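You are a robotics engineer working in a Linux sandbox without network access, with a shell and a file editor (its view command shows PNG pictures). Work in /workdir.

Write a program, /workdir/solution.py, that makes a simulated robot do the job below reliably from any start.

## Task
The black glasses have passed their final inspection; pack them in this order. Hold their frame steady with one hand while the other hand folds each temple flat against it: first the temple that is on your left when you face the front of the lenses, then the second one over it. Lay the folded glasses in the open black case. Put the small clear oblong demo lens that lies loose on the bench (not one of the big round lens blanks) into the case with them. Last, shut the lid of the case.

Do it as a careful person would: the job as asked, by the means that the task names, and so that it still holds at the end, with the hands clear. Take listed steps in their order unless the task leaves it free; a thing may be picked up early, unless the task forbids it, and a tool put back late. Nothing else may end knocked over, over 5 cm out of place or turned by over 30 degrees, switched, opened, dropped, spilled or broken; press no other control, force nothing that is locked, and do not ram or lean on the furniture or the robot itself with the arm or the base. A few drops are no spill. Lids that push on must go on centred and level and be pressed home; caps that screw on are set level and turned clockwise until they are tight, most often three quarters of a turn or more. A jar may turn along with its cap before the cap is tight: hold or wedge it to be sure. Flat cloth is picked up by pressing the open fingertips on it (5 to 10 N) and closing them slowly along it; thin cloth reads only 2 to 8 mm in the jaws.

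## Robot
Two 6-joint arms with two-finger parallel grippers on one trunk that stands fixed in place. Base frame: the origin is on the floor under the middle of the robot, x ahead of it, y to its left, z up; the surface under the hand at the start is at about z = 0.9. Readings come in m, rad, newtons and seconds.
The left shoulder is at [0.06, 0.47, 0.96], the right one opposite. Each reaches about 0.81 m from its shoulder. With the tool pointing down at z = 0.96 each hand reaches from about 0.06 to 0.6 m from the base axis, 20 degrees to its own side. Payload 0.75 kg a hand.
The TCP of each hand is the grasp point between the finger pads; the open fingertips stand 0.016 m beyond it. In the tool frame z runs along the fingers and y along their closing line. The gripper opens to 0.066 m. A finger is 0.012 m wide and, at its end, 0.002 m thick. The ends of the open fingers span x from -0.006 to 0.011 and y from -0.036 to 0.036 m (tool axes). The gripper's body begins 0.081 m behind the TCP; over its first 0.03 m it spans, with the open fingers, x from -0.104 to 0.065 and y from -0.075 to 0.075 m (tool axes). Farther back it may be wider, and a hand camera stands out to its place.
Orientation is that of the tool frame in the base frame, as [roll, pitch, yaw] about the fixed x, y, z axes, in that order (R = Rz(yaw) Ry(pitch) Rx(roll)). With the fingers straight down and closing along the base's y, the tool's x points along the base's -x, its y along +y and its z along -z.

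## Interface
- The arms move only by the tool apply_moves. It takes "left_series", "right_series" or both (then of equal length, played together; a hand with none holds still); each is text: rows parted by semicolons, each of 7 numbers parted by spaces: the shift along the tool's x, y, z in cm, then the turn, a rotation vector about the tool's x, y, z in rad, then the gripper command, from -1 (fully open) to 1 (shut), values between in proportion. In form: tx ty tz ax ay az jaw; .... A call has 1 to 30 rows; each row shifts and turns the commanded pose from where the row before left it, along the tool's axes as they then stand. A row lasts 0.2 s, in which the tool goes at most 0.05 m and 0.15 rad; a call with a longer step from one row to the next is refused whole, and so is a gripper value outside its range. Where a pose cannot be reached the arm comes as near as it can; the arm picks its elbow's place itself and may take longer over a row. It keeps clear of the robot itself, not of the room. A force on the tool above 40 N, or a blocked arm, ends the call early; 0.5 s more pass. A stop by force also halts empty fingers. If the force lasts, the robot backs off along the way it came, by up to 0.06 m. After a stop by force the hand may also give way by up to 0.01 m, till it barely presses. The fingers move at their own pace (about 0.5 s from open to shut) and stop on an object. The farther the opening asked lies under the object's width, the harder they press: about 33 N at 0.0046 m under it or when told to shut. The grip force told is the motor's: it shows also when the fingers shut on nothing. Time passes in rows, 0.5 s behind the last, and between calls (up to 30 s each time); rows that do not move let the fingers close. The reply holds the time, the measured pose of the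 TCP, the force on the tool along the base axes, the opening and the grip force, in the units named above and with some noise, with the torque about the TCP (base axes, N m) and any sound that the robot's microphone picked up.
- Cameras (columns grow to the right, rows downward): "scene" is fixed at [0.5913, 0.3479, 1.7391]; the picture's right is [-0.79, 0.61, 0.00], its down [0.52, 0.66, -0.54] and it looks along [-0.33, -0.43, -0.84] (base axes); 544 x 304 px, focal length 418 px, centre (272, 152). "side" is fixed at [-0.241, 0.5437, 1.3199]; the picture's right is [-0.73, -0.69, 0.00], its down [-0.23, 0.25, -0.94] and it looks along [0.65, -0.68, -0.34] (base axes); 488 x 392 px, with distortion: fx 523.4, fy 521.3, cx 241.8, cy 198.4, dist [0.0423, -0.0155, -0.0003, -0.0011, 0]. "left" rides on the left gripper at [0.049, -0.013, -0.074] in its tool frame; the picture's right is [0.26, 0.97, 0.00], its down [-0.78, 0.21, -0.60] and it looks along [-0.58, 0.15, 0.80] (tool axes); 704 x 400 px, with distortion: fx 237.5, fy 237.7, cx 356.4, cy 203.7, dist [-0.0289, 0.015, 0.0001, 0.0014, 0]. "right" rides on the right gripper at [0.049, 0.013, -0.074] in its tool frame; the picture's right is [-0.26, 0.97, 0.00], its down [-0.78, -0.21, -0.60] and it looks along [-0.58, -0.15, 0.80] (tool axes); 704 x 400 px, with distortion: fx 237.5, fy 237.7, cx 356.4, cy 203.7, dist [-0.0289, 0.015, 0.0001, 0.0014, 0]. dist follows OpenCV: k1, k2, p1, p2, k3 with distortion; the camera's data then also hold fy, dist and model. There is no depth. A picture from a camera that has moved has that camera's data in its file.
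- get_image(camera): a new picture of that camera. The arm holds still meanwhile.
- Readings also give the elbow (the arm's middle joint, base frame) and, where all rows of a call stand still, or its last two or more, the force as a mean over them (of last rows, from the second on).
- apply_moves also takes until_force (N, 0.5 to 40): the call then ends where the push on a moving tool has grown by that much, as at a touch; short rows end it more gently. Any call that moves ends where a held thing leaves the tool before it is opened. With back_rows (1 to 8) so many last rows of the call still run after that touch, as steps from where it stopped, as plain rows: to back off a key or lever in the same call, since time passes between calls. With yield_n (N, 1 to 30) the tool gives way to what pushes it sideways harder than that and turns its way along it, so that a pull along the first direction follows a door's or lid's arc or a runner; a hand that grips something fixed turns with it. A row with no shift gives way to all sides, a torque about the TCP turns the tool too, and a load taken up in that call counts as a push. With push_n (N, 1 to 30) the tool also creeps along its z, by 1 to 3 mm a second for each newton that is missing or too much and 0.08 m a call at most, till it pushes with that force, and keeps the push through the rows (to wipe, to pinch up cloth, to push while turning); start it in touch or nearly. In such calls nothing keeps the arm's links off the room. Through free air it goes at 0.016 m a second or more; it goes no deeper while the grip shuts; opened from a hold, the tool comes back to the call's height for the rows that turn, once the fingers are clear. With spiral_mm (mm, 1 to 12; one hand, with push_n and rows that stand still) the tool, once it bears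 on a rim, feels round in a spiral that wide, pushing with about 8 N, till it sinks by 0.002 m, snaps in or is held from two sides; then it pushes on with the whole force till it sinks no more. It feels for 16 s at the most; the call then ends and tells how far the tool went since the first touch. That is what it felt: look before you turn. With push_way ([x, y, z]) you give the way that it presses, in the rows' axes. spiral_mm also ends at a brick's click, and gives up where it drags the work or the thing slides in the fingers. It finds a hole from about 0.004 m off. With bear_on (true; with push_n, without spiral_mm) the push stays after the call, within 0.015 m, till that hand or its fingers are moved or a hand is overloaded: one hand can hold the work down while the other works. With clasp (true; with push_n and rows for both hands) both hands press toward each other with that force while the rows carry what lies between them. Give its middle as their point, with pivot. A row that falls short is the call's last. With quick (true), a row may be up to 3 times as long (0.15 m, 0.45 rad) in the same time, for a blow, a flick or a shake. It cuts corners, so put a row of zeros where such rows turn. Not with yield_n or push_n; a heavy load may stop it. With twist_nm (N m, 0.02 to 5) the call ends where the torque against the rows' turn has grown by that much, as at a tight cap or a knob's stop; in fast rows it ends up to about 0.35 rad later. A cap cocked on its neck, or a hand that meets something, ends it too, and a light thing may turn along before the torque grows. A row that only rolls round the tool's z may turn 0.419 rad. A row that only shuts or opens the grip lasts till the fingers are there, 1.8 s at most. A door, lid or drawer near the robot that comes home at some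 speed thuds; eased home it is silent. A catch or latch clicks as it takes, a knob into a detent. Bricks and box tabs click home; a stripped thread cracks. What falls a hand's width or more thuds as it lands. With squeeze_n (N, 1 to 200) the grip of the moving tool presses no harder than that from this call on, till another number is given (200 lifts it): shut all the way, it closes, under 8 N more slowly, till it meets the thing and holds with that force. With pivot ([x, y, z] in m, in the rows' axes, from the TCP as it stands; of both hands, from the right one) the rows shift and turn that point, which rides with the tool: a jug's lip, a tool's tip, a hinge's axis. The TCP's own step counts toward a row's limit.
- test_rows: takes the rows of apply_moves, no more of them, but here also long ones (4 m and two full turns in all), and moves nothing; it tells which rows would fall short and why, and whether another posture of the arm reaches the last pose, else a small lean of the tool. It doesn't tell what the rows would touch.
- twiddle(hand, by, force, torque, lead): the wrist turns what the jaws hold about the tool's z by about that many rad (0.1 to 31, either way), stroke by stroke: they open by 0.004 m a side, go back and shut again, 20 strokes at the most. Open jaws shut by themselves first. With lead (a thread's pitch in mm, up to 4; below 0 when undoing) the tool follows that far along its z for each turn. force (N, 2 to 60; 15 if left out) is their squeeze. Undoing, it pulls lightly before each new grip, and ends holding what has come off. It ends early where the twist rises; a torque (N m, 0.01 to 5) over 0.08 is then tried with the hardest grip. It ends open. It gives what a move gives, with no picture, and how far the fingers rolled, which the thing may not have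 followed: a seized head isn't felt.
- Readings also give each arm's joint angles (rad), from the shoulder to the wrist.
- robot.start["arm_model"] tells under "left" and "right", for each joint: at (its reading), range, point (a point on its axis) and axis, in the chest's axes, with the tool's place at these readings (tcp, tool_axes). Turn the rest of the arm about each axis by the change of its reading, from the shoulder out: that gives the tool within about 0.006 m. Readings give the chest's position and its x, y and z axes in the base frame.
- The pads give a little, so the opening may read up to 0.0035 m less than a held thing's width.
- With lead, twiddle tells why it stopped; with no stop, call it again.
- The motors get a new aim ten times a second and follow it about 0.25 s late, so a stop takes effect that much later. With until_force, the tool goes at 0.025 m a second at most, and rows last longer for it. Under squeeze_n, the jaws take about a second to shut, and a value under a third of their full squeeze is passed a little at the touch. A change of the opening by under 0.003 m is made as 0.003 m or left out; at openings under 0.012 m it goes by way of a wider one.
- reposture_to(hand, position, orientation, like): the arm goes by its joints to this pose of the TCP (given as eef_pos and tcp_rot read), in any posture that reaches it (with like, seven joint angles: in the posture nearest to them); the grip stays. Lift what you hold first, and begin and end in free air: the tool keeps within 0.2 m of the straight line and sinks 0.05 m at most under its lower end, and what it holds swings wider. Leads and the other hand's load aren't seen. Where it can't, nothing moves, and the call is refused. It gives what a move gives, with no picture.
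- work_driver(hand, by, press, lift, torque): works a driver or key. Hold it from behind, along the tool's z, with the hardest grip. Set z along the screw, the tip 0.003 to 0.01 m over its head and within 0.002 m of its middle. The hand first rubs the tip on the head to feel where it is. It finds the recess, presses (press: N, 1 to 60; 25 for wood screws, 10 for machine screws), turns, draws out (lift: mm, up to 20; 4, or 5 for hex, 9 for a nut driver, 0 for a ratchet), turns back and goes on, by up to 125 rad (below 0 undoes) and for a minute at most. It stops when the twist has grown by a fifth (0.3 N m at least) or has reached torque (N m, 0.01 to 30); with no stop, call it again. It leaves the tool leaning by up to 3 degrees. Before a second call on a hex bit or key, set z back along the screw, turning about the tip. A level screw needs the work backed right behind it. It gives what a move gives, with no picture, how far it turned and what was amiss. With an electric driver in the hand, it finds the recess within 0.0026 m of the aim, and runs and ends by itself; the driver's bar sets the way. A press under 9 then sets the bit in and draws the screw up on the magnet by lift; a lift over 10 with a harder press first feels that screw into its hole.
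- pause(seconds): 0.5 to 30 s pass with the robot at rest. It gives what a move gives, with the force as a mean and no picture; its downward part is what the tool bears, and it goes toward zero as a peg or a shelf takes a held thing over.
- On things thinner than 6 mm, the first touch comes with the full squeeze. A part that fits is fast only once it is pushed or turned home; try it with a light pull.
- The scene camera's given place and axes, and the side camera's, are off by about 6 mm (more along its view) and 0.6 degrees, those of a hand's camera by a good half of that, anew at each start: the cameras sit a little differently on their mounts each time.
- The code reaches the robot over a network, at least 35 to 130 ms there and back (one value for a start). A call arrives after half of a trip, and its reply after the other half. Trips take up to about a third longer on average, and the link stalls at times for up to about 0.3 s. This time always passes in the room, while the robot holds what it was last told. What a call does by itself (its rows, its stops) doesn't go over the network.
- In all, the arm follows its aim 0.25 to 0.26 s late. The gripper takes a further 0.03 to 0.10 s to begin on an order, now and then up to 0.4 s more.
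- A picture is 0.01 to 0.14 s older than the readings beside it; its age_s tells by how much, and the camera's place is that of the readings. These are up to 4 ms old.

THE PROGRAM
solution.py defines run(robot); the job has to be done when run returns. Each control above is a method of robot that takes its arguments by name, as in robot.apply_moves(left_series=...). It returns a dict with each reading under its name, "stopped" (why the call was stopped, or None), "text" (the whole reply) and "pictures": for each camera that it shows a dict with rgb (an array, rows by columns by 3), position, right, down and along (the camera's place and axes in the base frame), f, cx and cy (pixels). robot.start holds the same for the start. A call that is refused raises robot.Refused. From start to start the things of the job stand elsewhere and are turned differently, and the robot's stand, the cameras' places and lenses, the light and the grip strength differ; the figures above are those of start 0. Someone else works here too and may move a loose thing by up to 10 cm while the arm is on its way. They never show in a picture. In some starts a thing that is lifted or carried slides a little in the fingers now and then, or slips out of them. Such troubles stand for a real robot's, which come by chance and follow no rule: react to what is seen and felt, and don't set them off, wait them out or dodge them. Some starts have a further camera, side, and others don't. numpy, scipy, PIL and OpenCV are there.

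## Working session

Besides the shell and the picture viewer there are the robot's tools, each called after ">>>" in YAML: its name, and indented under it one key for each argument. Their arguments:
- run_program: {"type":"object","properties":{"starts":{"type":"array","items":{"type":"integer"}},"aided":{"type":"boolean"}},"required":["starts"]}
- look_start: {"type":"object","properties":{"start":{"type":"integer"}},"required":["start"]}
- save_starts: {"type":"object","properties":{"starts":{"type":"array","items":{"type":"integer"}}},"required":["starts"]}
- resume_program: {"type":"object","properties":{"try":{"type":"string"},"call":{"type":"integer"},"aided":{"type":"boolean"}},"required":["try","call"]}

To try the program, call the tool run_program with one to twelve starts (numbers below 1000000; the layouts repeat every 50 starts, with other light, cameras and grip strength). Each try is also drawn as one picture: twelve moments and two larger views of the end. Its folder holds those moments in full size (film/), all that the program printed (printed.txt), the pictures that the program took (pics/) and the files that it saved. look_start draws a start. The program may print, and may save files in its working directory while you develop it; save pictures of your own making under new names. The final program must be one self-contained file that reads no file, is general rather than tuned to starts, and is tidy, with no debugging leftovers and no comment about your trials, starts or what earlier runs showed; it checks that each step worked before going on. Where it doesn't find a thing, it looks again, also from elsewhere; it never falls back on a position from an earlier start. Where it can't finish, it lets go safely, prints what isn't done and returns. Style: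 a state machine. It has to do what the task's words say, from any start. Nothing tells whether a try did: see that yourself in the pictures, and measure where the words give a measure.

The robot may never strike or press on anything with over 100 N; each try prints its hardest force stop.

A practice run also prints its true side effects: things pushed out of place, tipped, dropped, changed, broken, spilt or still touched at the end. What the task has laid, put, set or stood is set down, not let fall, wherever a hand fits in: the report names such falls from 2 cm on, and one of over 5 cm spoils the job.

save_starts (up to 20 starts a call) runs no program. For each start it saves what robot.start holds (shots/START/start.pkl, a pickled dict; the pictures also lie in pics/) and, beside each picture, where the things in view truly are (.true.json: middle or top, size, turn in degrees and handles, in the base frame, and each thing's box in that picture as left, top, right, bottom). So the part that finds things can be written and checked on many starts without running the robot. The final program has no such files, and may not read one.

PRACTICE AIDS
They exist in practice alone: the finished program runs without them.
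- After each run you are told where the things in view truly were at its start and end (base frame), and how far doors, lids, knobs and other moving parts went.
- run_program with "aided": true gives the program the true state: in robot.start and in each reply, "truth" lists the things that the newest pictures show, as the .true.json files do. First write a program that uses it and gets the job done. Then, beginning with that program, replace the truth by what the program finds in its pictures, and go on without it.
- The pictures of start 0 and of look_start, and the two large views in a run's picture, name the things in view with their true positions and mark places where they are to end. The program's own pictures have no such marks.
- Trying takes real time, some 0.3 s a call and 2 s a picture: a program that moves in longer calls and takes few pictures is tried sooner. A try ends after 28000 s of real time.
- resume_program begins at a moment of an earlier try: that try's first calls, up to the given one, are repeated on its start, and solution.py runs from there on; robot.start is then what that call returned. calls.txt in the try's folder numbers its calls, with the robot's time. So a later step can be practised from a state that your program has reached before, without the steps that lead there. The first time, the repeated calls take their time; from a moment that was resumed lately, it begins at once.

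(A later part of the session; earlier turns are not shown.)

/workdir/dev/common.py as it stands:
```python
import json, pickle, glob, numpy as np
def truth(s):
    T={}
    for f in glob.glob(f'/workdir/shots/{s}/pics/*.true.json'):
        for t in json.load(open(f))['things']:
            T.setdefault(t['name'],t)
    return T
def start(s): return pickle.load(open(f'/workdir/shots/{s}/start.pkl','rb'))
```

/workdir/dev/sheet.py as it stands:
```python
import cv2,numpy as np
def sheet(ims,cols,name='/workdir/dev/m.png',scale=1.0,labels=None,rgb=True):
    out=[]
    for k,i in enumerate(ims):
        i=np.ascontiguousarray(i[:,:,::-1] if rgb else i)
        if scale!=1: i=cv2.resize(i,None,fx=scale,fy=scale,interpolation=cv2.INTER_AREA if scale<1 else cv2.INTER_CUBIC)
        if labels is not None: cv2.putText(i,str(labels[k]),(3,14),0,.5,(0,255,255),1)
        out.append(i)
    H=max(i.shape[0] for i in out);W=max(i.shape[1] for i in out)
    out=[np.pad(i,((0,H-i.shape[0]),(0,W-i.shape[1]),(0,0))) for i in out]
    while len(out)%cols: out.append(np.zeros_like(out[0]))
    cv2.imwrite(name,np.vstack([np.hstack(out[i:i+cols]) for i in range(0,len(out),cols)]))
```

```bash
cd /workdir/dev; cat parts/p1_geometry.py parts/p2_arm.py
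```

```text
"""Fold a pair of glasses, pack them and a demo lens into their case, and shut the lid.

The arms first survey the bench and calibrate themselves from those pictures. Each thing is
found by fitting its shape to the hand cameras' pictures, and is fitted again from close by
before and after it is handled. The job itself is the state machine at the end of the file.
"""
import copy
import itertools

import cv2
import numpy as np
from numpy import radians as rad
from numpy.linalg import norm
from scipy import ndimage
from scipy.interpolate import CubicSpline
from scipy.spatial import cKDTree
from scipy.spatial.transform import Rotation


class Setback(Exception):
    """A step did not work out; the state machine decides how to go on."""


# ---------------------------------------------------------------- geometry

UP = np.array([0.0, 0.0, 1.0])
DOWN = np.diag([-1.0, 1.0, -1.0])  # tool axes with the fingers straight down


def rx(a):
    c, s = np.cos(a), np.sin(a)
    return np.array([[1, 0, 0], [0, c, -s], [0, s, c]])


def ry(a):
    c, s = np.cos(a), np.sin(a)
    return np.array([[c, 0, s], [0, 1, 0], [-s, 0, c]])


def rz(a):
    c, s = np.cos(a), np.sin(a)
    return np.array([[c, -s, 0], [s, c, 0], [0, 0, 1]])


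def turn(vector):
    return cv2.Rodrigues(np.array(vector, float))[0]


def turn_of(axes):
    return Rotation.from_matrix(axes[:3, :3]).as_rotvec()


def frame(axes=np.eye(3), origin=(0, 0, 0)):
    pose = np.eye(4)
    pose[:3, :3], pose[:3, 3] = axes, origin
    return pose


def inverse(pose):
    return frame(pose[:3, :3].T, -pose[:3, :3].T @ pose[:3, 3])


def carry(pose, points):
    """Points given in a frame, in the axes that the frame itself is given in."""
    return np.asarray(points) @ pose[:3, :3].T + pose[:3, 3]


def shifted(pose, by):
    return frame(pose[:3, :3], pose[:3, 3] + by)


def about(axes, point):
    """The turn by these axes round a point."""
    return frame(axes, point - axes @ point)


def apart(a, b):
    """Distance and angle between two poses."""
    return norm(a[:3, 3] - b[:3, 3]), norm(turn_of(a[:3, :3].T @ b[:3, :3]))


def straight(a, b, step, angle=0.1):
    """Poses on the straight way from a (left out) to b."""
    distance, swing = apart(a, b)
    count = int(max(1, np.ceil(distance / step), np.ceil(swing / angle)))
    spin = turn_of(a[:3, :3].T @ b[:3, :3])
    return [frame(a[:3, :3] @ turn(spin * t), a[:3, 3] + (b[:3, 3] - a[:3, 3]) * t)
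            for t in np.arange(1, count + 1) / count]


def unit(vectors):
    return vectors / np.maximum(norm(vectors, axis=-1, keepdims=True), 1e-12)


def wrap(angle):
    return (angle + np.pi) % (2 * np.pi) - np.pi


def heading(pose):
    return np.arctan2(pose[1, 0], pose[0, 0])


def curve(knots, count, closed=False):
    """Evenly spaced points on a smooth curve through knots given in millimetres."""
    knots = np.array(knots + knots[:1] if closed else knots, float) / 1000
    spline = CubicSpline(np.linspace(0, 1, len(knots)), knots,
                         bc_type="periodic" if closed else "natural")
    dense = spline(np.linspace(0, 1, 400))
    run = np.r_[0, np.cumsum(norm(np.diff(dense, axis=0), axis=1))]
    at = np.linspace(0, run[-1], count, endpoint=not closed)
    return np.column_stack([np.interp(at, run, column) for column in dense.T])


# ---------------------------------------------------------------- the arms

UPPER_ARM, UPPER_BEND, FOREARM, HAND = np.hypot(0.3, 0.06), np.arctan2(0.06, 0.3), 0.3, 0.2
TIP = 0.0163        # the fingertips stand this far beyond the TCP
TIP_MIDDLE = 0.003  # the middle of their edge, along the tool's x
WIDEST = 0.066
# Joint ranges used here: inside the hard limits, and away from a straight elbow or wrist.
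LOWEST = np.array([-2.9, -1.6, 0.48, -1.9, 0.33, -2.93])
HIGHEST = np.array([2.9, 1.15, 2.9, 1.9, 2.1, 2.93])
FINGER_BALLS = np.array([[0.002, 0.003, 0.009, 0.007], [0.001, 0.006, -0.002, 0.011],
                         [-0.001, 0.009, -0.017, 0.016], [-0.003, 0.012, -0.035, 0.022],
                         [-0.005, 0.015, -0.056, 0.030]])
BODY_BALLS = np.array(
    [[x, y, -0.091, 0.021] for x in (-0.019, 0.011) for y in np.linspace(-0.06, 0.06, 6)]
    + [[0.05, 0.013, -0.077, 0.014], [0.05, -0.013, -0.077, 0.014], [-0.045, 0, -0.108, 0.02],
       [-0.076, 0.008, -0.103, 0.029], [-0.076, -0.008, -0.103, 0.029]]
    + [[-0.005, 0, z, 0.035] for z in (-0.125, -0.15, -0.175, -0.2)])
FINGERS = 2 * len(FINGER_BALLS)


class Arm:
    """One arm: its kinematics, its calibration, and where it is and is aimed."""

    def __init__(self, side, start):
        self.side = side
        model = start["arm_model"][side]
        self.shoulder = np.add(start["chest position"], model["point"][1])
        self.signs = np.array([-1.0, 1, 1, -1, 1, -1]) if side == "left" else np.ones(6)
        self.zero = np.zeros(6)  # what the true joint angles have over the read ones
        self.read = np.delete(start[side + "_joint angles"], 2)
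        self.take_readings(start)
        self.aim = self.read.copy()
        self.bias = -self.sag(self.read)
        self.sense = np.zeros(6)  # the way that each joint last moved
        self.opening = WIDEST
        self.told_mount = inverse(self.forward(self.read)) @ camera_pose(start["pictures"][side])
        self.mount = self.told_mount

    def take_readings(self, reply):
        axes = Rotation.from_euler("xyz", reply[self.side + "_tcp_rot"]).as_matrix()
        self.read = self.solve(frame(axes, reply[self.side + "_eef_pos"]), self.read)
        self.width = reply[self.side + "_gripper_width"]

    @property
    def joints(self):
        return self.read + self.zero

    @property
    def pose(self):
        return self.forward(self.joints)

    def chain(self, joints):
        """The elbow's place, the wrist's place and the tool's pose."""
        q = joints * self.signs
        waist = rz(q[0])
        elbow = self.shoulder + (waist @ ry(q[1] + UPPER_BEND))[:, 2] * UPPER_ARM
        axes = waist @ ry(q[1] + q[2])
        wrist = elbow + axes[:, 2] * FOREARM
        axes = axes @ rz(q[3]) @ ry(q[4]) @ rz(q[5])
        return elbow, wrist, frame(axes, wrist + axes[:, 2] * HAND)

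    def forward(self, joints):
        return self.chain(joints)[2]

    def solve(self, pose, near=None):
        """Joint angles for a pose; one that is too far off gives a straight elbow."""
        x, y, z = pose[:3, 3] - pose[:3, 2] * HAND - self.shoulder
        out = np.hypot(x, y)
        span = np.hypot(out, z)
        cosine = (UPPER_ARM ** 2 + span ** 2 - FOREARM ** 2) / (2 * UPPER_ARM * span)
        waist = np.arctan2(y, x)
        upper = np.arctan2(out, z) - np.arccos(min(cosine, 1.0))
        fore = np.arctan2(out - UPPER_ARM * np.sin(upper), z - UPPER_ARM * np.cos(upper))
        w = (rz(waist) @ ry(fore)).T @ pose[:3, :3]
        q = self.signs * [waist, upper - UPPER_BEND, fore - upper + UPPER_BEND,
                          np.arctan2(w[1, 2], w[0, 2]), np.arccos(np.clip(w[2, 2], -1, 1)),
                          np.arctan2(w[2, 1], -w[2, 0])]
        return q if near is None else near + wrap(q - near)

    def trace(self, poses, near=None):
        """Joint angles along a row of poses, or None if the arm cannot follow them."""
        path = []
        for pose in poses:
            near = self.solve(pose, near)
            if leeway(near) < 0:
                return None
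            path.append(near)
        return path

    def balls(self, joints, width):
        """Balls (x, y, z, radius) that cover the fingers, the hand and the forearm."""
        elbow, wrist, pose = self.chain(joints)
        finger = FINGER_BALLS + [0, width / 2, 0, 0]
        hand = np.vstack([finger, finger * [1, -1, 1, 1], BODY_BALLS])
        hand[:, :3] = carry(pose, hand[:, :3])
        forearm = [[*(wrist + (elbow - wrist) * t), 0.035] for t in (0.12, 0.25, 0.4, 0.6)]
        return np.vstack([hand, forearm])

    def sag(self, joints):
        """How far the aim has to lead each joint to bear the arm's weight."""
        return rad([0, 0.78 - 3.1 * self.stretch(joints), 0, 0, 0, 0])

    def friction(self, joints):
        """How far the aim has to lead each joint to keep it moving."""
        return rad([0.14, 0.42 + 1.57 * self.stretch(joints), 0.45, 0.26, 0.28, 0.32])

    @staticmethod
    def stretch(joints):
        return UPPER_ARM * np.sin(joints[1] + UPPER_BEND) + FOREARM * np.sin(joints[1] + joints[2])

    def aims_for(self, path):
        """Aims that make the soft joints follow a path of true joint angles."""
        aims, last = [], self.joints
        for joints in path:
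            moved = np.abs(joints - last) > 0.0015
            self.sense = np.where(moved, np.sign(joints - last), self.sense)
            last = np.where(moved, joints, last)
            aims.append(joints - self.zero + self.bias + self.sag(joints)
                        + self.sense * self.friction(joints))
        return aims

    def learn_lag(self, weight):
        lag = self.aim - self.read - self.sag(self.joints) - self.sense * self.friction(self.joints)
        self.bias += weight * (lag - self.bias)

    def row(self, aim):
        """The text of the row that takes the command on to this aim."""
        step = inverse(self.forward(self.aim)) @ self.forward(aim)
        self.aim = aim
        numbers = [*step[:3, 3] * 100, *turn_of(step), 1 - 2 * self.opening / WIDEST]
        return " ".join(f"{number:.5f}" for number in numbers)

    def swing(self, a, b, step=0.03, angle=0.11):
        """Joint angles from a (left out) to b, all joints moving evenly."""
        distance, swing = apart(self.forward(a), self.forward(b))
        count = int(max(1, np.ceil(distance / step), np.ceil(swing / angle),
                        np.ceil(np.abs(b - a).max() / (1.4 * angle))))
        return [a + (b - a) * t for t in np.arange(1, count + 1) / count]


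def leeway(joints):
    """How far the nearest joint is from the end of its range."""
    return min((joints - LOWEST).min(), (HIGHEST - joints).min())


def gap(balls, others):
    """The least distance between two sets of balls."""
    between = norm(balls[:, None, :3] - others[None, :, :3], axis=2)
    return (between - balls[:, None, 3] - others[None, :, 3]).min()


class Body:
    """The robot: moves its arms and takes pictures."""

    def __init__(self, robot):
        self.robot = robot
        self.left, self.right = Arm("left", robot.start), Arm("right", robot.start)
        self.arms = (self.left, self.right)

    def other(self, arm):
        return self.right if arm is self.left else self.left

    def send(self, aims, rest=0, **options):
        """Lead each arm's command through its list of aims, and then hold still for some rows."""
        steps = {arm: [] for arm in aims}
        for arm, targets in aims.items():
            for a, b in zip([arm.aim] + targets, targets):
                steps[arm] += arm.swing(a, b, 0.046, 0.14)
        count = max(len(row) for row in steps.values()) + rest
        for first in range(0, count, 30):
            numbers = range(first, min(count, first + 30))
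            series = {arm.side + "_series": ";".join(arm.row(row[min(k, len(row) - 1)]) for k in numbers)
                      for arm, row in steps.items()}
            reply = self.robot.apply_moves(**series, **options)
            for arm in self.arms:
                arm.take_readings(reply)
            for arm in aims:
                if reply["stopped"] or np.abs(arm.aim - arm.read).max() > 0.12:
                    arm.aim, arm.bias, arm.sense = arm.read.copy(), -arm.sag(arm.joints), np.zeros(6)
                    raise Setback(f"the {arm.side} arm was held up: {reply['stopped']}")

    def follow(self, paths, free=True, rest=1):
        """Move arms along paths of true joint angles; free tells that they end in free air."""
        self.send({arm: arm.aims_for(path) for arm, path in paths.items()}, rest)
        if free:
            for arm in paths:
                arm.learn_lag(0.6)

    def settle(self, arm, joints, within):
        """Work off what friction has left between the hand and where it should be."""
        goal = arm.forward(joints)
        before = None
        for _ in range(5):
            distance, angle = apart(arm.pose, goal)
            if distance + 0.02 * angle < within:
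                break
            error = joints - arm.joints
            off = np.abs(error) * [0.5, 0.5, 0.35, 0.2, 0.2, 0.03] > 0.3 * within
            back = off & (np.sign(error) != arm.sense)
            stuck = np.zeros(6) if before is None else np.abs(arm.read - before) < 0.2 * np.abs(error)
            slack = np.sign(error) * arm.friction(joints) * np.where(back, 1.7, 0.15 * stuck)
            arm.sense = np.where(off, np.sign(error), arm.sense)
            before = arm.read
            self.send({arm: [arm.aim + off * (error + slack)]}, rest=1)
        arm.learn_lag(0.6)

    def glide(self, arm, poses, step=0.02, within=None, free=True):
        """Take the tool through poses in straight lines."""
        way = []
        for a, b in zip([arm.pose] + poses, poses):
            way += straight(a, b, step, 5 * step)
        path = [arm.solve(pose) for pose in way]
        if min(leeway(joints) for joints in path) < -0.09:
            raise Setback(f"the {arm.side} arm cannot go that way")
        self.follow({arm: path}, free)
        if within:
            self.settle(arm, path[-1], within)

    def jaws(self, arm, opening, squeeze=None):
        """Open or shut the fingers and wait for them."""
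        arm.opening = float(np.clip(opening, 0, WIDEST))
        self.send({arm: [arm.aim]}, rest=2, **({"squeeze_n": squeeze} if squeeze else {}))

    def look(self, arm):
        picture = self.robot.get_image(camera=arm.side)["pictures"][arm.side]
        arm.read = arm.solve(camera_pose(picture) @ inverse(arm.told_mount), arm.read)
        return View(picture, arm, self.other(arm))
```

```bash
cd /workdir/dev; cat parts/p3_camera.py parts/p4_room.py
```

```text
# ---------------------------------------------------------------- pictures

# Convex parts of a finger, as seen from the hand's camera: x, y beyond its inner tip, z.
FINGER_PARTS = [
    np.array([[-0.003, 0, TIP], [0.008, 0, TIP], [0.008, 0.002, TIP], [-0.003, 0.002, TIP],
              [-0.028, 0.003, -0.04], [0.019, 0.003, -0.04], [0.019, 0.024, -0.04], [-0.028, 0.024, -0.04]]),
    np.array([[x, y, z] for y in (0.003, 0.027) for x, z in
              ((-0.028, -0.04), (0.018, -0.037), (0.026, -0.046), (0.027, -0.056), (0.018, -0.072),
               (-0.036, -0.072))])]


def camera_pose(picture):
    u, _, v = np.linalg.svd(np.column_stack([picture["right"], picture["down"], picture["along"]]))
    return frame(u @ v, picture["position"])


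def sample(image, pixels):
    """Values of a float image at fractional pixels; NaN outside it."""
    flat = pixels.reshape(-1, 2).astype(np.float32)
    padded = np.pad(flat, ((0, 256 - len(flat) % 256), (0, 0))).reshape(-1, 256, 2)
    values = cv2.remap(image, padded, None, cv2.INTER_LINEAR, borderValue=np.nan)
    return values.ravel()[:len(flat)].reshape(pixels.shape[:-1])


def fixed(pixels):
    """Pixels in the fixed-point form that OpenCV draws with shift=3."""
    return np.round(np.clip(pixels, -4000, 4000) * 8).astype(np.int32)


class View:
    """A hand camera's picture, with the pose that it was truly taken from."""

    def __init__(self, picture, arm, other):
        self.rgb = np.ascontiguousarray(picture["rgb"][..., :3])
        self.focal = np.array([picture["f"], picture.get("fy", picture["f"])])
        self.centre = np.array([picture["cx"], picture["cy"]])
        self.bend = np.array(picture.get("dist", np.zeros(5)), float)
        self.arm, self.read, self.width = arm, arm.read, arm.width
        self.other = (other, other.read, other.width)
        self.place()

    def place(self):
        """Set the pose from the arm's calibration, and mark what the two hands hide."""
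        self.tool = self.arm.forward(self.read + self.arm.zero)
        self.pose = self.tool @ self.arm.mount
        hidden = np.zeros(self.rgb.shape[:2], np.uint8)
        for part, side in itertools.product(FINGER_PARTS, (-1, 1)):
            corners = carry(self.tool, (part + [0, self.width / 2, 0]) * [1, side, 1])
            cv2.fillConvexPoly(hidden, cv2.convexHull(fixed(self.project(corners))), 1, shift=3)
        other, read, width = self.other
        for *centre, radius in other.balls(read + other.zero, width):
            if self.depth(centre) > radius:
                size = self.focal[0] * radius * norm(centre - self.pose[:3, 3]) / self.depth(centre) ** 2
                cv2.circle(hidden, fixed(self.project(np.array(centre))).tolist(), int(8 * size), 1, -1, shift=3)
        self.hidden = cv2.dilate(hidden, np.ones((5, 5), np.uint8)) > 0
        self.layers = {}

    def from_frame(self, pose):
        """The same view, with its place told in another frame."""
        twin = copy.copy(self)
        twin.pose = inverse(pose) @ self.pose
        return twin

    def depth(self, points):
        return (points - self.pose[:3, 3]) @ self.pose[:3, 2]

    def project(self, points, pose=None):
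        pose = self.pose if pose is None else pose
        seen = (points - pose[:3, 3]) @ pose[:3, :3]
        flat = seen[..., :2] / np.maximum(seen[..., 2:], 1e-3)
        x, y = flat[..., 0], flat[..., 1]
        r = np.minimum(x * x + y * y, 3.5)
        k1, k2, p1, p2, k3 = self.bend
        gain = 1 + r * (k1 + r * (k2 + r * k3))
        tangential = np.clip([2 * p1 * x * y + p2 * (r + 2 * x * x), p1 * (r + 2 * y * y) + 2 * p2 * x * y], -0.1, 0.1)
        return np.stack([x * gain + tangential[0], y * gain + tangential[1]], -1) * self.focal + self.centre

    def rays(self, pixels):
        """Unit directions of pixels, in the camera's axes."""
        lens = np.array([[self.focal[0], 0, self.centre[0]], [0, self.focal[1], self.centre[1]], [0, 0, 1]])
        flat = cv2.undistortPoints(np.reshape(pixels, (-1, 1, 2)).astype(float), lens, self.bend)[:, 0]
        return unit(np.column_stack([flat, np.ones(len(flat))]))

    def layer(self, cue):
        """The picture filtered by a cue, NaN where the hands hide it."""
        if cue not in self.layers:
            self.layers[cue] = np.where(self.hidden, np.nan, cue(self)).astype(np.float32)
        return self.layers[cue]

    def sees(self, points):
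        return np.isfinite(sample(self.layer(green), self.project(points))) & (self.depth(points) > 0.02)


# ---------------------------------------------------------------- self-calibration

# Spread of the joints' zeros, the camera's place and the camera's turn, for one arm.
CALIBRATION_SPREAD = np.r_[rad([0.9, 0.4, 0.4, 2.5, 2.5, 2.5]), [0.004] * 3, rad([0.4] * 3)]


def features(view):
    grey = cv2.cvtColor(view.rgb, cv2.COLOR_RGB2GRAY)
    allowed = 1 - cv2.dilate(view.hidden.astype(np.uint8), np.ones((15, 15), np.uint8))
    sift = cv2.SIFT_create(contrastThreshold=0.012, enable_precise_upscale=True)
    points, looks = sift.detectAndCompute((255 * (grey / 255) ** 0.7).astype(np.uint8), allowed)
    if len(points) < 2:
        return np.zeros((0, 3)), np.zeros((0, 128))
    return view.rays([point.pt for point in points]), np.sqrt(looks / looks.sum(1, keepdims=True))


def matches(views):
    """Rows of (view, view, ray, ray) for the features that two views share."""
    found = [features(view) for view in views]
    rows = [np.zeros((0, 8))]
    for (i, (rays_i, looks_i)), (j, (rays_j, looks_j)) in itertools.combinations(enumerate(found), 2):
        if len(rays_i) and len(rays_j):
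            unlike = np.sqrt(np.maximum(0, 2 - 2 * looks_i @ looks_j.T))
            best, two = unlike.argmin(1), np.sort(unlike, 1)[:, :2]
            keep = (two[:, 0] < 0.8 * two[:, 1]) & (unlike.argmin(0)[best] == np.arange(len(best)))
            rows.append(np.column_stack([np.tile([i, j], (keep.sum(), 1)), rays_i[keep], rays_j[best[keep]]]))
    return np.vstack(rows)


def fingertips(views):
    """Pixels of the two open fingers' outermost corners: the fingers stay dark in all views."""
    view = views[0]
    lightest = np.max([v.rgb[..., 1] for v in views], 0).astype(np.float32)
    lightest = cv2.resize(lightest, None, fx=4, fy=4, interpolation=cv2.INTER_LINEAR)
    tips = []
    for side in (-1, 1):
        corner = np.array([0.008, side * (view.width / 2 + 0.0003), TIP])
        u, v = np.round(view.project(corner, view.arm.told_mount) * 4).astype(int)
        left, top = u - 240, max(v - 200, 0)
        patch = lightest[top:v + 320, left:u + 240]
        dark = patch < (np.percentile(patch, 5) + np.percentile(patch, 80)) / 2
        _, labels, stats, _ = cv2.connectedComponentsWithStats(dark.astype(np.uint8))
        rows, columns = np.nonzero(labels == 1 + stats[1:, cv2.CC_STAT_AREA].argmax())
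        k = np.argmin(rows + 0.7 * side * columns)
        tips.append((corner, (np.array([columns[k] + left, rows[k] + top]) + 0.5) / 4 - 0.5))
    return tips


def calibrate(arms, views):
    """Find the joints' true zeros and the cameras' true mounts; returns how many matches agree."""
    tips = {arm: [view for view in views if view.arm is arm and view.width > WIDEST - 0.003] for arm in arms}
    tips = {arm: (group[0], fingertips(group)) for arm, group in tips.items()}
    shared = matches(views)
    pairs = shared[:, :2].astype(int)

    def split(guess):
        return {arm: (part[:6], arm.told_mount @ frame(turn(part[9:]), part[6:9]))
                for arm, part in zip(arms, guess.reshape(2, 12))}

    def misfit(guess):
        parts = split(guess)
        poses = np.array([v.arm.forward(v.read + parts[v.arm][0]) @ parts[v.arm][1] for v in views])
        a = np.einsum("nij,nj->ni", poses[pairs[:, 0], :3, :3], shared[:, 2:5])
        b = np.einsum("nij,nj->ni", poses[pairs[:, 1], :3, :3], shared[:, 5:8])
        base = poses[pairs[:, 1], :3, 3] - poses[pairs[:, 0], :3, 3]
        across_a, across_b = np.cross(base, a), np.cross(base, b)
        skew = (across_a * b).sum(1) / np.sqrt((across_a ** 2 + across_b ** 2).sum(1) + 1e-12)
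        off = [view.project(corner, parts[arm][1]) - pixel
               for arm, (view, corners) in tips.items() for corner, pixel in corners]
        return np.concatenate([skew * views[0].focal[0], *off])

    guess, spread = np.zeros(24), np.tile(CALIBRATION_SPREAD, 2)
    for scale in (14, 10, 7, 5, 3.5, 2.5, 1.7, 1.2, 0.9, 0.7, 0.6, 0.6, 0.6):
        error = misfit(guess)
        slopes = np.array([(misfit(guess + 1e-5 * axis) - error) / 1e-5 for axis in np.eye(24)])
        weight = 1 / (1.5 * scale * (1 + (error / scale) ** 2)) ** 2
        weight[len(pairs):] = 1 / 0.6 ** 2
        guess -= np.linalg.solve((slopes * weight) @ slopes.T + np.diag(spread ** -2),
                                 (slopes * weight) @ error + guess / spread ** 2)
    for arm, (zero, mount) in split(guess).items():
        arm.zero, arm.mount = zero, mount
    for view in views:
        view.place()
    return int((np.abs(misfit(guess)[:len(pairs)]) < 1).sum())


def green(view):
    return view.rgb[..., 1]


# ---------------------------------------------------------------- the bench and what stands on it

def yellowness(view):
    rgb = cv2.GaussianBlur(view.rgb.astype(np.float32), (0, 0), 1.5) + 4
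    return np.log(rgb[..., 0] / rgb[..., 2])


def floor_plan(xs, ys, z):
    """A grid of points at one height."""
    return np.stack(np.meshgrid(xs, ys, [z], indexing="ij"), -1)[:, :, 0]


class Room:
    """A height map: space is free where a camera has looked through it at the bare bench."""

    CELL, TALL = 0.01, 0.32
    XS, YS = np.arange(0.05, 0.85, CELL), np.arange(-0.7, 0.7, CELL)

    def __init__(self, views, level):
        self.level = level
        self.plan = floor_plan(self.XS, self.YS, level)
        self.height = np.full(self.plan.shape[:2], self.TALL)
        self.shade = {}
        work = self.plan[(np.abs(self.plan[..., 0] - 0.38) < 0.12) & (np.abs(self.plan[..., 1]) < 0.4)]
        for arm in {view.arm for view in views}:
            seen = np.hstack([[sample(view.layer(cue), view.project(work)) for cue in (yellowness, green)]
                              for view in views if view.arm is arm])
            seen = seen[:, seen[1] > 0.6 * np.nanpercentile(seen[1], 80)]
            self.shade[arm] = np.percentile(seen[0], 60), np.median(seen[1])
        self.carve(views)

    def bare(self, view):
        """1 where the picture shows the bench itself."""
        yellow, light = self.shade[view.arm]
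        like = (np.abs(yellowness(view) - yellow - 0.01) < 0.075) & (green(view) > 0.4 * light)
        return cv2.erode(like.astype(np.uint8), np.ones((5, 5), np.uint8))

    def carve(self, views):
        for view, z in itertools.product(views, np.arange(0, self.TALL, self.CELL)):
            points = self.plan[self.height > z] + z * UP
            free = (sample(view.layer(self.bare), view.project(points)) > 0.99) & (view.depth(points) > 0.02)
            self.height[self.height > z] = np.where(free, z, self.height[self.height > z])
        self.flat = self.height == 0
        self.edge = self.XS[np.argmax(self.flat[:, np.abs(self.YS) < 0.25].mean(1) > 0.5)]
        self.rebuild()

    def rebuild(self, known=()):
        """Work out distances, leaving out the ground under things whose shape is known."""
        height = ndimage.grey_closing(ndimage.grey_opening(self.height, 2), 3)
        height[self.XS < self.edge + 0.05] = 0
        for points in known:
            near = norm(self.plan[:, :, None, :2] - points[:, :2], axis=3).min(2) < 0.045
            height[near & (height < 0.13)] = 0
        solid = height[..., None] > np.arange(0.015, 0.45, self.CELL)
        self.distance = ndimage.distance_transform_edt(~solid, self.CELL)
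        self.shown = height

    def clearance(self, balls):
        """How far each ball is from what stands on the bench."""
        cells = (balls[:, :3] - [self.XS[0], self.YS[0], self.level + 0.015]) / self.CELL
        return ndimage.map_coordinates(self.distance, cells.T, order=1, mode="nearest") - balls[:, 3]
```

```bash
cd /workdir/dev; cat parts/p5_things.py
```

```text
# ---------------------------------------------------------------- the things, and fitting them to pictures

class Thing:
    """A known shape with a pose and hinge angles. In the pictures, its cue is lower than around it."""

    def __init__(self, pose, angles=()):
        self.pose, self.angles = pose, np.array(angles, float)
        self.support, self.probes = 0.0, 0

    def points(self):
        return carry(self.pose, self.shape())

    def wires(self):
        """The points that show as lines."""
        return self.points()

    def lines(self, view):
        """How much each pixel looks like a line of this thing."""
        cue = cv2.GaussianBlur(self.cue(view).astype(np.float32), (0, 0), 0.7)
        dip = cv2.morphologyEx(cue, cv2.MORPH_BLACKHAT, np.ones((self.LINE, self.LINE), np.uint8))
        return np.minimum(dip / self.CONTRAST, 1)

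    def changed(self, by):
        """A copy that is shifted, turned about its middle and bent at its hinges."""
        pose = frame(turn(by[3:6]) @ self.pose[:3, :3], self.pose[:3, 3] + by[:3])
        return type(self)(pose, self.angles + by[6:])

    def placed(self, pose):
        return type(self)(pose, self.angles)

    def wire_edges(self, view, pixels, strands, girth):
        """Both edges of thin parts: point numbers, outward normals, half widths in pixels."""
        index = np.concatenate(strands)
        along = unit(np.vstack([np.gradient(pixels[strand], axis=0) for strand in strands]))
        normal = along[:, ::-1] * [1, -1]
        across = normal @ view.pose[:3, :2].T @ self.pose[:3, :3]
        half = norm(across * girth, axis=1) * view.focal[0] / np.maximum(view.depth(self.points()[index]), 0.02)
        return np.tile(index, 2), np.vstack([normal, -normal]), np.tile(half, 2)

    def feel(self, view, shifts):
        """For the shape's edges in view: how well the picture shows an edge at each sideways shift."""
        points = self.points()
        pixels = view.project(points)
        index, normal, half = self.edges(view, pixels)
        seen = view.sees(points[index])
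        index, normal, half = index[seen], normal[seen], half[seen, None]

        def profile(offset):
            at = pixels[index, None] + normal[:, None] * (shifts + offset)[..., None]
            return sample(view.layer(self.cue), at)

        inner = np.where(half > 0, np.maximum(half - 1.3, 0), -1.3)
        step = np.maximum(np.nan_to_num(profile(half + 1.3) - profile(inner)), 0)
        crest = (step / (ndimage.maximum_filter1d(step, 9, axis=1) + 1e-6)) ** 4
        return index, normal, np.minimum(step / self.CONTRAST, 1) ** 2 * crest

    def judge(self, views):
        """Count the edges that are in view, and the share of them that the pictures bear out."""
        hits = np.concatenate([self.feel(view, np.arange(-4, 4.1, 0.5))[2][:, 5:-5].max(1) for view in views])
        self.support, self.probes = hits.sum() / (len(hits) + 5), len(hits)
        return self

    def fit(self, views, spread, reach=14):
        """The thing moved, within a spread for each freedom, until its edges lie on those pictured."""
        spread = np.array(spread, float)
        by = np.zeros(len(spread))
        for span in (reach, max(reach / 2, 5), 4):
            shifts = np.arange(-span, span + 0.1, 0.5)
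            now = self.changed(by)
            nudged = np.array([self.changed(by + nudge).points() for nudge in np.diag(spread * 0.01)])
            slopes, edges = [], []
            for view in views:
                index, normal, edge = now.feel(view, shifts)
                moved = view.project(nudged[:, index]) - view.project(now.points()[index])
                slopes.append((moved * normal).sum(2).T / 0.01)
                edges.append(edge)
            slopes, edges = np.vstack(slopes), np.vstack(edges)
            step = np.zeros(len(spread))
            for blur in np.geomspace(span / 2, span / 6, 14):
                pull = edges * np.exp(-0.5 * ((shifts - (slopes @ step)[:, None]) / blur) ** 2)
                total = pull.sum(1) + 1e-9
                weighted = slopes.T * (total / (total + 0.6) / (1.5 + 0.5 * blur ** 2))
                step = np.linalg.solve(weighted @ slopes + np.eye(len(spread)),
                                       weighted @ (pull @ shifts / total) - by / spread)
            by = by + step * spread
        return self.changed(by).judge(views)


def mirrored(points):
    return points * [-1, 1, 1]


class Glasses(Thing):
    """x runs along the front, y toward the temples' ends, z away from the brow line."""

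    CONTRAST, LINE = 40, 17
    RESTING = [0.006, 0.006, 0.003, 0.02, 0.02, 0.08, 0.08, 0.08]
    RIM = curve([[9.3, -10.8], [11.9, 1.9], [15.8, 12.7], [25.3, 17.4], [39.6, 17.2], [55.6, 15.9],
                 [62.6, 7.1], [65.8, -6.6], [65.0, -14.6], [49.5, -16.7], [35.3, -16.8], [18.4, -16.5]], 32, True)
    RIM = np.column_stack([RIM[:, 0], 1.714 * RIM[:, 0] ** 2 + 0.01 * RIM[:, 1] - 0.00674, RIM[:, 1]])
    BRIDGE = np.array([[x, -0.0065, -0.0122] for x in (-0.004, 0, 0.004)])
    TEMPLE = curve([[69.2, 5.9, -13.1], [71.2, 30.4, -12.8], [72.2, 54.5, -13], [72.4, 81.1, -13.7],
                    [70.1, 103.5, -13.5], [68.2, 115.3, -9.7], [65.5, 130.1, -1.3], [62.9, 143.1, 5.9]], 24)
    HINGE = np.array([0.067, 0.0055, -0.013])
    STRANDS = np.split(np.arange(115), [32, 64, 67, 91])
    GIRTH = np.array([[0.0018, 0.0022, 0.0018]] * 67 + [[0.0016, 0.0016, 0.0035]] * 48)

    @staticmethod
    def cue(view):
        return 2.0 * view.rgb[..., 1] - view.rgb[..., 0]

    def shape(self):
        first, second = (carry(about(rz(angle), self.HINGE), self.TEMPLE) for angle in self.angles)
        return np.vstack([mirrored(self.RIM), self.RIM, self.BRIDGE, mirrored(first), second])

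    def edges(self, view, pixels):
        return self.wire_edges(view, pixels, self.STRANDS, self.GIRTH)


class Lens(Thing):
    """The demo lens; only its pale edge shows. x runs along it."""

    CONTRAST, LINE = 22, 7
    RESTING = [0.005, 0.005, 0.002, 0.015, 0.015, 0.15]
    HALF = [[25.3, 0, 0], [24.3, 9.1, 0], [13.6, 15.3, 0], [0, 15.7, 0], [-13.6, 15.3, 0], [-24.3, 9.1, 0]]
    EDGE = curve(HALF + [[-x, -y, z] for x, y, z in HALF], 40, True)

    @staticmethod
    def cue(view):
        return view.rgb[..., 0] - 2.0 * view.rgb[..., 2]

    def shape(self):
        return self.EDGE

    def edges(self, view, pixels):
        return self.wire_edges(view, pixels, [np.arange(len(self.EDGE))], 0.0007)


class Case(Thing):
    """Two shells. x runs along them, y toward the hinge; the origin is halfway up the lower one."""

    CONTRAST, LINE = 30, 17
    RESTING = [0.006, 0.006, 0.003, 0.015, 0.015, 0.08, 0.04]
    HALF = [[24.4, -34.5], [45.7, -35.7], [64.4, -32.4], [79.5, -23.5], [85, -11.1], [85.5, 1], [83.7, 12.9],
            [75, 24], [59.4, 30.9], [40.4, 33.8]]
    RIM = curve([[0, -32.6]] + HALF + [[0, 34.6]] + [[-x, y] for x, y in HALF[::-1]], 56, True)
    HINGE = np.array([0, 0.038, 0.015])
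    # Rings of each shell: height from the rim, and the share of the rim's length and width.
    BASE = [(0, 1, 1), (-0.008, 1.01, 1.02), (-0.016, 1, 0.98), (-0.024, 0.95, 0.9), (-0.03, 0.85, 0.6)]
    LID = [(0, 1, 1.01), (0.007, 1, 1.01), (0.014, 0.96, 0.94), (0.02, 0.82, 0.66), (0.024, 0.5, 0.3)]
    cue = staticmethod(green)

    def shell(self, rings):
        return np.vstack([np.column_stack([self.RIM * [x, y], np.full(len(self.RIM), self.HINGE[2] + z)])
                          for z, x, y in rings])

    def shape(self):
        return np.vstack([self.shell(self.BASE), carry(about(rx(-self.angles[0]), self.HINGE), self.shell(self.LID))])

    def wires(self):
        return self.points().reshape(2, -1, 3)[:, :len(self.RIM)].reshape(-1, 3)

    def edges(self, view, pixels):
        """The outline of the two shells, and the inner edge of each rim that the camera looks into."""
        points = self.points()
        shells = np.split(np.arange(len(points)), 2)
        rims = [shell[:len(self.RIM)] for shell in shells]
        shells = [shell[view.depth(points[shell]) > 0.02] for shell in shells]
        found = [(np.zeros(0, int), np.zeros((0, 2)), np.zeros(0))]
        if min(map(len, shells)) < 60:
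            return found[0]
        hulls = [shell[cv2.convexHull(pixels[shell].astype(np.float32), returnPoints=False)[:, 0]] for shell in shells]
        for own, other, rim, shell in zip(hulls, hulls[::-1], rims, shells):
            def outward(loop):
                normal = unit(np.roll(pixels[loop], -1, 0) - np.roll(pixels[loop], 1, 0))[:, ::-1] * [1, -1]
                return normal * np.sign((normal * (pixels[loop] - pixels[loop].mean(0))).sum())

            def free(loop):
                cover = pixels[other].astype(np.float32)
                return np.array([cv2.pointPolygonTest(cover, tuple(p), True) < -2 for p in pixels[loop]])

            found.append((own[free(own)], outward(own)[free(own)], np.zeros(free(own).sum())))
            middle = points[rim].mean(0)
            if unit(middle - points[shell].mean(0)) @ unit(view.pose[:3, 3] - middle) > 0.35:
                half = 0.0012 * view.focal[0] / np.maximum(view.depth(points[rim]), 0.02)
                found.append((rim[free(rim)], -outward(rim)[free(rim)], half[free(rim)]))
        return [np.concatenate(column) for column in zip(*found)]


def search(shapes, views, xs, ys, count=5):
    """Where on the bench these shapes, which stand over the origin, show best: fitted, best first."""
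    cell, rung = xs[1] - xs[0], 0.004
    slices, peaks = {}, []

    def evidence(height):
        if height not in slices:
            plan = floor_plan(xs, ys, height * rung)
            seen = np.array([np.where(view.depth(plan) > 0.02, sample(view.layer(shapes[0].lines), view.project(plan)), np.nan)
                             for view in views])
            mean = (np.nansum(seen, 0) / (np.isfinite(seen).sum(0) + 1)).astype(np.float32)
            slices[height] = np.pad(cv2.GaussianBlur(mean, (0, 0), 0.7) - cv2.GaussianBlur(mean, (0, 0), 0.009 / cell), rim)
        return slices[height]

    rim = int(0.17 / cell)
    yaws = np.arange(72) * np.pi / 36
    for shape in shapes:
        score = np.zeros((len(yaws), len(xs), len(ys)), np.float32)
        for layer, yaw in zip(score, yaws):
            cells = np.round(shape.wires() @ rz(yaw).T / [cell, cell, rung]).astype(int) + [rim, rim, 0]
            for i, j, height in cells:
                layer += evidence(height)[i:i + len(xs), j:j + len(ys)] / len(cells)
        tops = np.argwhere(score == ndimage.maximum_filter(score, 7, mode=("wrap", "nearest", "nearest")))
        for k, i, j in tops[np.argsort(-score[tuple(tops.T)])[:count]]:
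            peaks.append((score[k, i, j], shape.placed(frame(rz(yaws[k]), [xs[i], ys[j], 0]) @ shape.pose)))
    found = [thing.fit(views, thing.RESTING, 8) for _, thing in sorted(peaks, key=lambda peak: -peak[0])[:count]]
    for f,p in zip(found,sorted(peaks, key=lambda peak: -peak[0])): f.peak=p[0]
    return sorted(found, key=lambda thing: -thing.support)
```

```bash
cd /workdir/dev; cat spy.py probe_common.py mk.sh lib.py; ls probe*
```

```text
# ======== dev harness
import pickle as _pk, traceback as _tb, time as _time
np.set_printoptions(precision=4,suppress=True,linewidth=200)
class Spy:
    def __init__(s,robot):
        s._r=robot;s.start=robot.start;s.Refused=robot.Refused;s.n=0;s.truth={};s.log=[];s.t=0;s._see(robot.start)
    def _see(s,r):
        for t in r.get('truth',[]): s.truth[t['name']]=t
        s.t=r.get('time_s',s.t);s.last=r
    def __getattr__(s,name):
        f=getattr(s._r,name)
        def call(**k):
            r=f(**k);s.n+=1;s._see(r)
            s.log.append((s.n,name,k,{a:b for a,b in r.items() if a not in('pictures','truth')},{n:t for n,t in s.truth.items() if n in('glasses','left temple','right temple','demo lens','glasses case','black case lid')}))
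            return r
        return call
SPY=None;VIEWS=[]
_vi=View.__init__
def _vinit(s,picture,arm,other):
    _vi(s,picture,arm,other)
    if SPY: s.n=SPY.n;VIEWS.append(dict(n=SPY.n,side=arm.side,read=arm.read,width=arm.width,oread=other.read,owidth=other.width,pic={k:v for k,v in picture.items() if k!='rgb'},truth=SPY.log[-1][4] if SPY.log else {}))
View.__init__=_vinit
def harness(main,robot):
    global SPY
    SPY=Spy(robot);t=_time.time();EXTRA.clear()
    try: main(SPY)
    finally:
        st={k:v for k,v in robot.start.items() if k!='pictures'};st['pictures']={c:{k:v for k,v in p.items() if k!='rgb'} for c,p in robot.start['pictures'].items()}
        _pk.dump(dict(start=st,views=VIEWS,log=SPY.log,extra=EXTRA),open('log.pkl','wb'))
        print('real %.0f s, cpu %.0f s'%(_time.time()-t,_time.process_time()))
EXTRA={}
SURVEY = [(0.26, 0.09, 1.10, 40, -20, -20, WIDEST), (0.27, 0.07, 1.08, 70, 0, -40, 0.0),
          (0.25, 0.30, 1.07, 40, -10, -40, WIDEST), (0.36, 0.25, 1.14, 50, -20, -40, WIDEST),
          (0.25, 0.30, 1.07, 0, -20, -10, 0.0), (0.32, 0.20, 1.05, -30, 10, 10, WIDEST),
          (0.37, 0.12, 1.10, -50, -10, -10, WIDEST), (0.28, 0.25, 1.09, -110, -10, 30, 0.0)]
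MIRROR=np.diag([1.,-1,1,1])
def survey(b):
    views=[]
    for x,y,z,yaw,pitch,roll,w in SURVEY:
        P=frame(rx(rad(roll))@ry(rad(pitch))@rz(rad(yaw))@DOWN,[x,y,z]);paths={}
        for arm,p in ((b.left,P),(b.right,MIRROR@P@MIRROR)):
            arm.opening=w;paths[arm]=arm.swing(arm.joints,arm.solve(p),.04,.13)
        b.follow(paths,rest=2)
        views+=[b.look(a) for a in b.arms]
    print(calibrate(b.arms,views))
    for a in b.arms: print(np.degrees(a.zero),(a.mount-a.told_mount)[:3,3]*1e3)
def objT(t): return frame(rz(rad(t['yaw'])),t['centre'])
def pinch(side,flip,lean=0,depth=.002):
    ax=rz(side*rad(7))@ry(lean)@rz(0 if flip>0 else np.pi)@DOWN
    return frame(ax,np.array([side*.035,-.0046,depth])-ax@[TIP_MIDDLE,0,TIP])
def pusher(s,ang,alpha,gam,rho,r=.085):
    piv=np.array([s*.067,.0055,-.013]);p=piv+rz(s*ang)@np.array([s*.008,r,0])
    ax=rz(-s*gam)@rx(-alpha)@rz(rho)@DOWN
    return frame(ax,p-ax@[TIP_MIDDLE,0,TIP])
def go(b,arm,P): b.follow({arm:arm.swing(arm.joints,arm.solve(P),.04,.13)})
def report(robot,tag,cam='side'):
    robot.get_image(camera=cam);T=robot.truth;r=[l for l in robot.log if l[1]=='apply_moves'][-1][3]
    print(tag,'call',robot.n,'G',T['glasses']['centre'],T['glasses']['yaw'],T['glasses']['tilt'],'temples',T['left temple']['now'],T['right temple']['now'],'lid',T['black case lid']['now'],'case',T['glasses case']['centre'],T['glasses case']['tilt'],'lens',T['demo lens']['centre'],T['demo lens']['tilt'],'w',r['left_gripper_width'],r['right_gripper_width'],r['left_grasp_force'])
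def save_state(b,robot,**k):
    _pk.dump(dict(arms=[dict(a.__dict__) for a in b.arms],truth=robot.truth,k=k),open('state_%d.pkl'%robot.n,'wb'))
def load_state(robot,run,n):
    S=_pk.load(open('/workdir/runs/%s/state_%d.pkl'%(run,n),'rb'));b=Body.__new__(Body);b.robot=robot
    b.left,b.right=Arm.__new__(Arm),Arm.__new__(Arm);b.arms=(b.left,b.right)
    for a,d in zip(b.arms,S['arms']): a.__dict__.update(d)
    robot.truth.update(S['truth']);robot.n=n
    return b,S['k']
def rows_test(robot,arm,poses):
    aim=arm.aim;out=';'.join(arm.row(q) for q in [arm.solve(p)-arm.zero for p in poses]);arm.aim=aim
    return robot.test_rows(**{arm.side+'_series':out})['text']
#!/bin/bash
cd /workdir/dev; cat parts/p1* parts/p2* parts/p3* spy.py probe_common.py $1 > ../solution.py; python3 -m py_compile ../solution.py
import glob,pickle,os,sys
_src=''.join(open(f).read() for f in sorted(glob.glob('/workdir/dev/parts/p*.py')))
exec(compile(_src,'parts','exec'),globals())
from common import truth,start
from sheet import sheet
np.set_printoptions(precision=4,suppress=True,linewidth=200)
deg=np.degrees
def objT(t): return frame(rz(rad(t['yaw'])),t['centre'])
class Fake:
    def __init__(s,st): s.start=st
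def load(run,cal=True):
    L=pickle.load(open(f'/workdir/runs/{run}/log.pkl','rb'));b=Body(Fake(L['start']));V=[]
    F={h:iter([f for f in sorted(glob.glob(f'/workdir/runs/{run}/pics/*_{h}.png'),key=lambda f:int(os.path.basename(f).split('_')[0])) if '/000_' not in f]) for h in('left','right')}
    for v in L['views']:
        a=b.left if v['side']=='left' else b.right;o=b.other(a)
        a.read,a.width,o.read,o.width=v['read'],v['width'],v['oread'],v['owidth']
        im=cv2.imread(next(F[v['side']]))[...,::-1]
        w=View(dict(v['pic'],rgb=im),a,o);w.n=v['n'];w.truth=v['truth'];V.append(w)
    if cal:
        calibrate(b.arms,V[:16])
        for v in V:v.place()
    return L,b,V
def old_views(s):
    V,x=pickle.load(open(f'/workdir/dev/V{s}.pkl','rb'));st=start(s);out=[]
    for v in V:
        h=v['h'] if isinstance(v['h'],str) else ('left','right')[v['h']]
        p=st['pictures'][h];w=View.__new__(View);w.rgb=np.ascontiguousarray(v['rgb']);w.focal=np.array([p['f'],p['fy']]);w.centre=np.array([p['cx'],p['cy']]);w.bend=np.array(p['dist'],float)
        w.pose=v['M'];w.hidden=v['mask']>0;w.layers={};w.arm=h;out.append(w)
    return out
def overlay(thing,v,scale=2,pad=25,color=True):
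    P=thing.points();px=v.project(P);idx,n,half=thing.edges(v,px);ok=v.sees(P[idx]);im=cv2.resize(v.rgb,None,fx=scale,fy=scale,interpolation=cv2.INTER_CUBIC)
    if ok.sum()<3: return None
    hit=thing.feel(v,np.arange(-4,4.1,.5))[2][:,5:-5].max(1);q=(px[idx]+n*half[:,None])[ok]
    for p,h in zip(q,hit): cv2.circle(im,fixed((p+.5)*scale-.5).tolist(),10,(0,255,0) if h>.5 else (0,120,255),-1,shift=3)
    lo=np.maximum(q.min(0)-pad,0)*scale;hi=(q.max(0)+pad)*scale
    return im[int(lo[1]):int(hi[1]),int(lo[0]):int(hi[0])]
def gallery(ims,cols=4,size=(400,280),labels=None,name='/workdir/dev/m.png'):
    out=[]
    for i in ims:
        if i is None or i.size==0: i=np.zeros((10,10,3),np.uint8)
        f=min(size[0]/i.shape[1],size[1]/i.shape[0]);i=cv2.resize(i,None,fx=f,fy=f,interpolation=cv2.INTER_AREA if f<1 else cv2.INTER_LINEAR)[:size[1],:size[0]]
        out.append(np.pad(i,((0,size[1]-i.shape[0]),(0,size[0]-i.shape[1]),(0,0))))
    sheet(out,cols,name=name,labels=labels)
def show(t,T=None):
    T=np.eye(4) if T is None else T
    return '%s rot %s ang %s sup %.2f n %d'%(((t.pose[:3,3]-T[:3,3])*1e3).round(1),deg(turn_of(t.pose[:3,:3]@T[:3,:3].T)).round(1),deg(t.angles).round(1),t.support,t.probes)
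def runviews(run,cal):
    """views of a resumed run, calibrated by another run"""
    _,b,_=load(cal);Lg=pickle.load(open(f'/workdir/runs/{run}/log.pkl','rb'));V=[]
    F={h:iter([f for f in sorted(glob.glob(f'/workdir/runs/{run}/pics/*_{h}.png'),key=lambda f:int(os.path.basename(f).split('_')[0])) if '/000_' not in f][-sum(v['side']==h for v in Lg['views']):]) for h in('left','right')}
    for v in Lg['views']:
        a=b.left if v['side']=='left' else b.right;o=b.other(a)
        a.read,a.width,o.read,o.width=v['read'],v['width'],v['oread'],v['owidth']
        w=View(dict(v['pic'],rgb=cv2.imread(next(F[v['side']]))[...,::-1]),a,o);w.n=v['n'];w.truth=v['truth'];V.append(w)
    return Lg,b,V
probe1.py
probe2.py
probe3.py
probe4.py
probe5.py
probe_common.py
```

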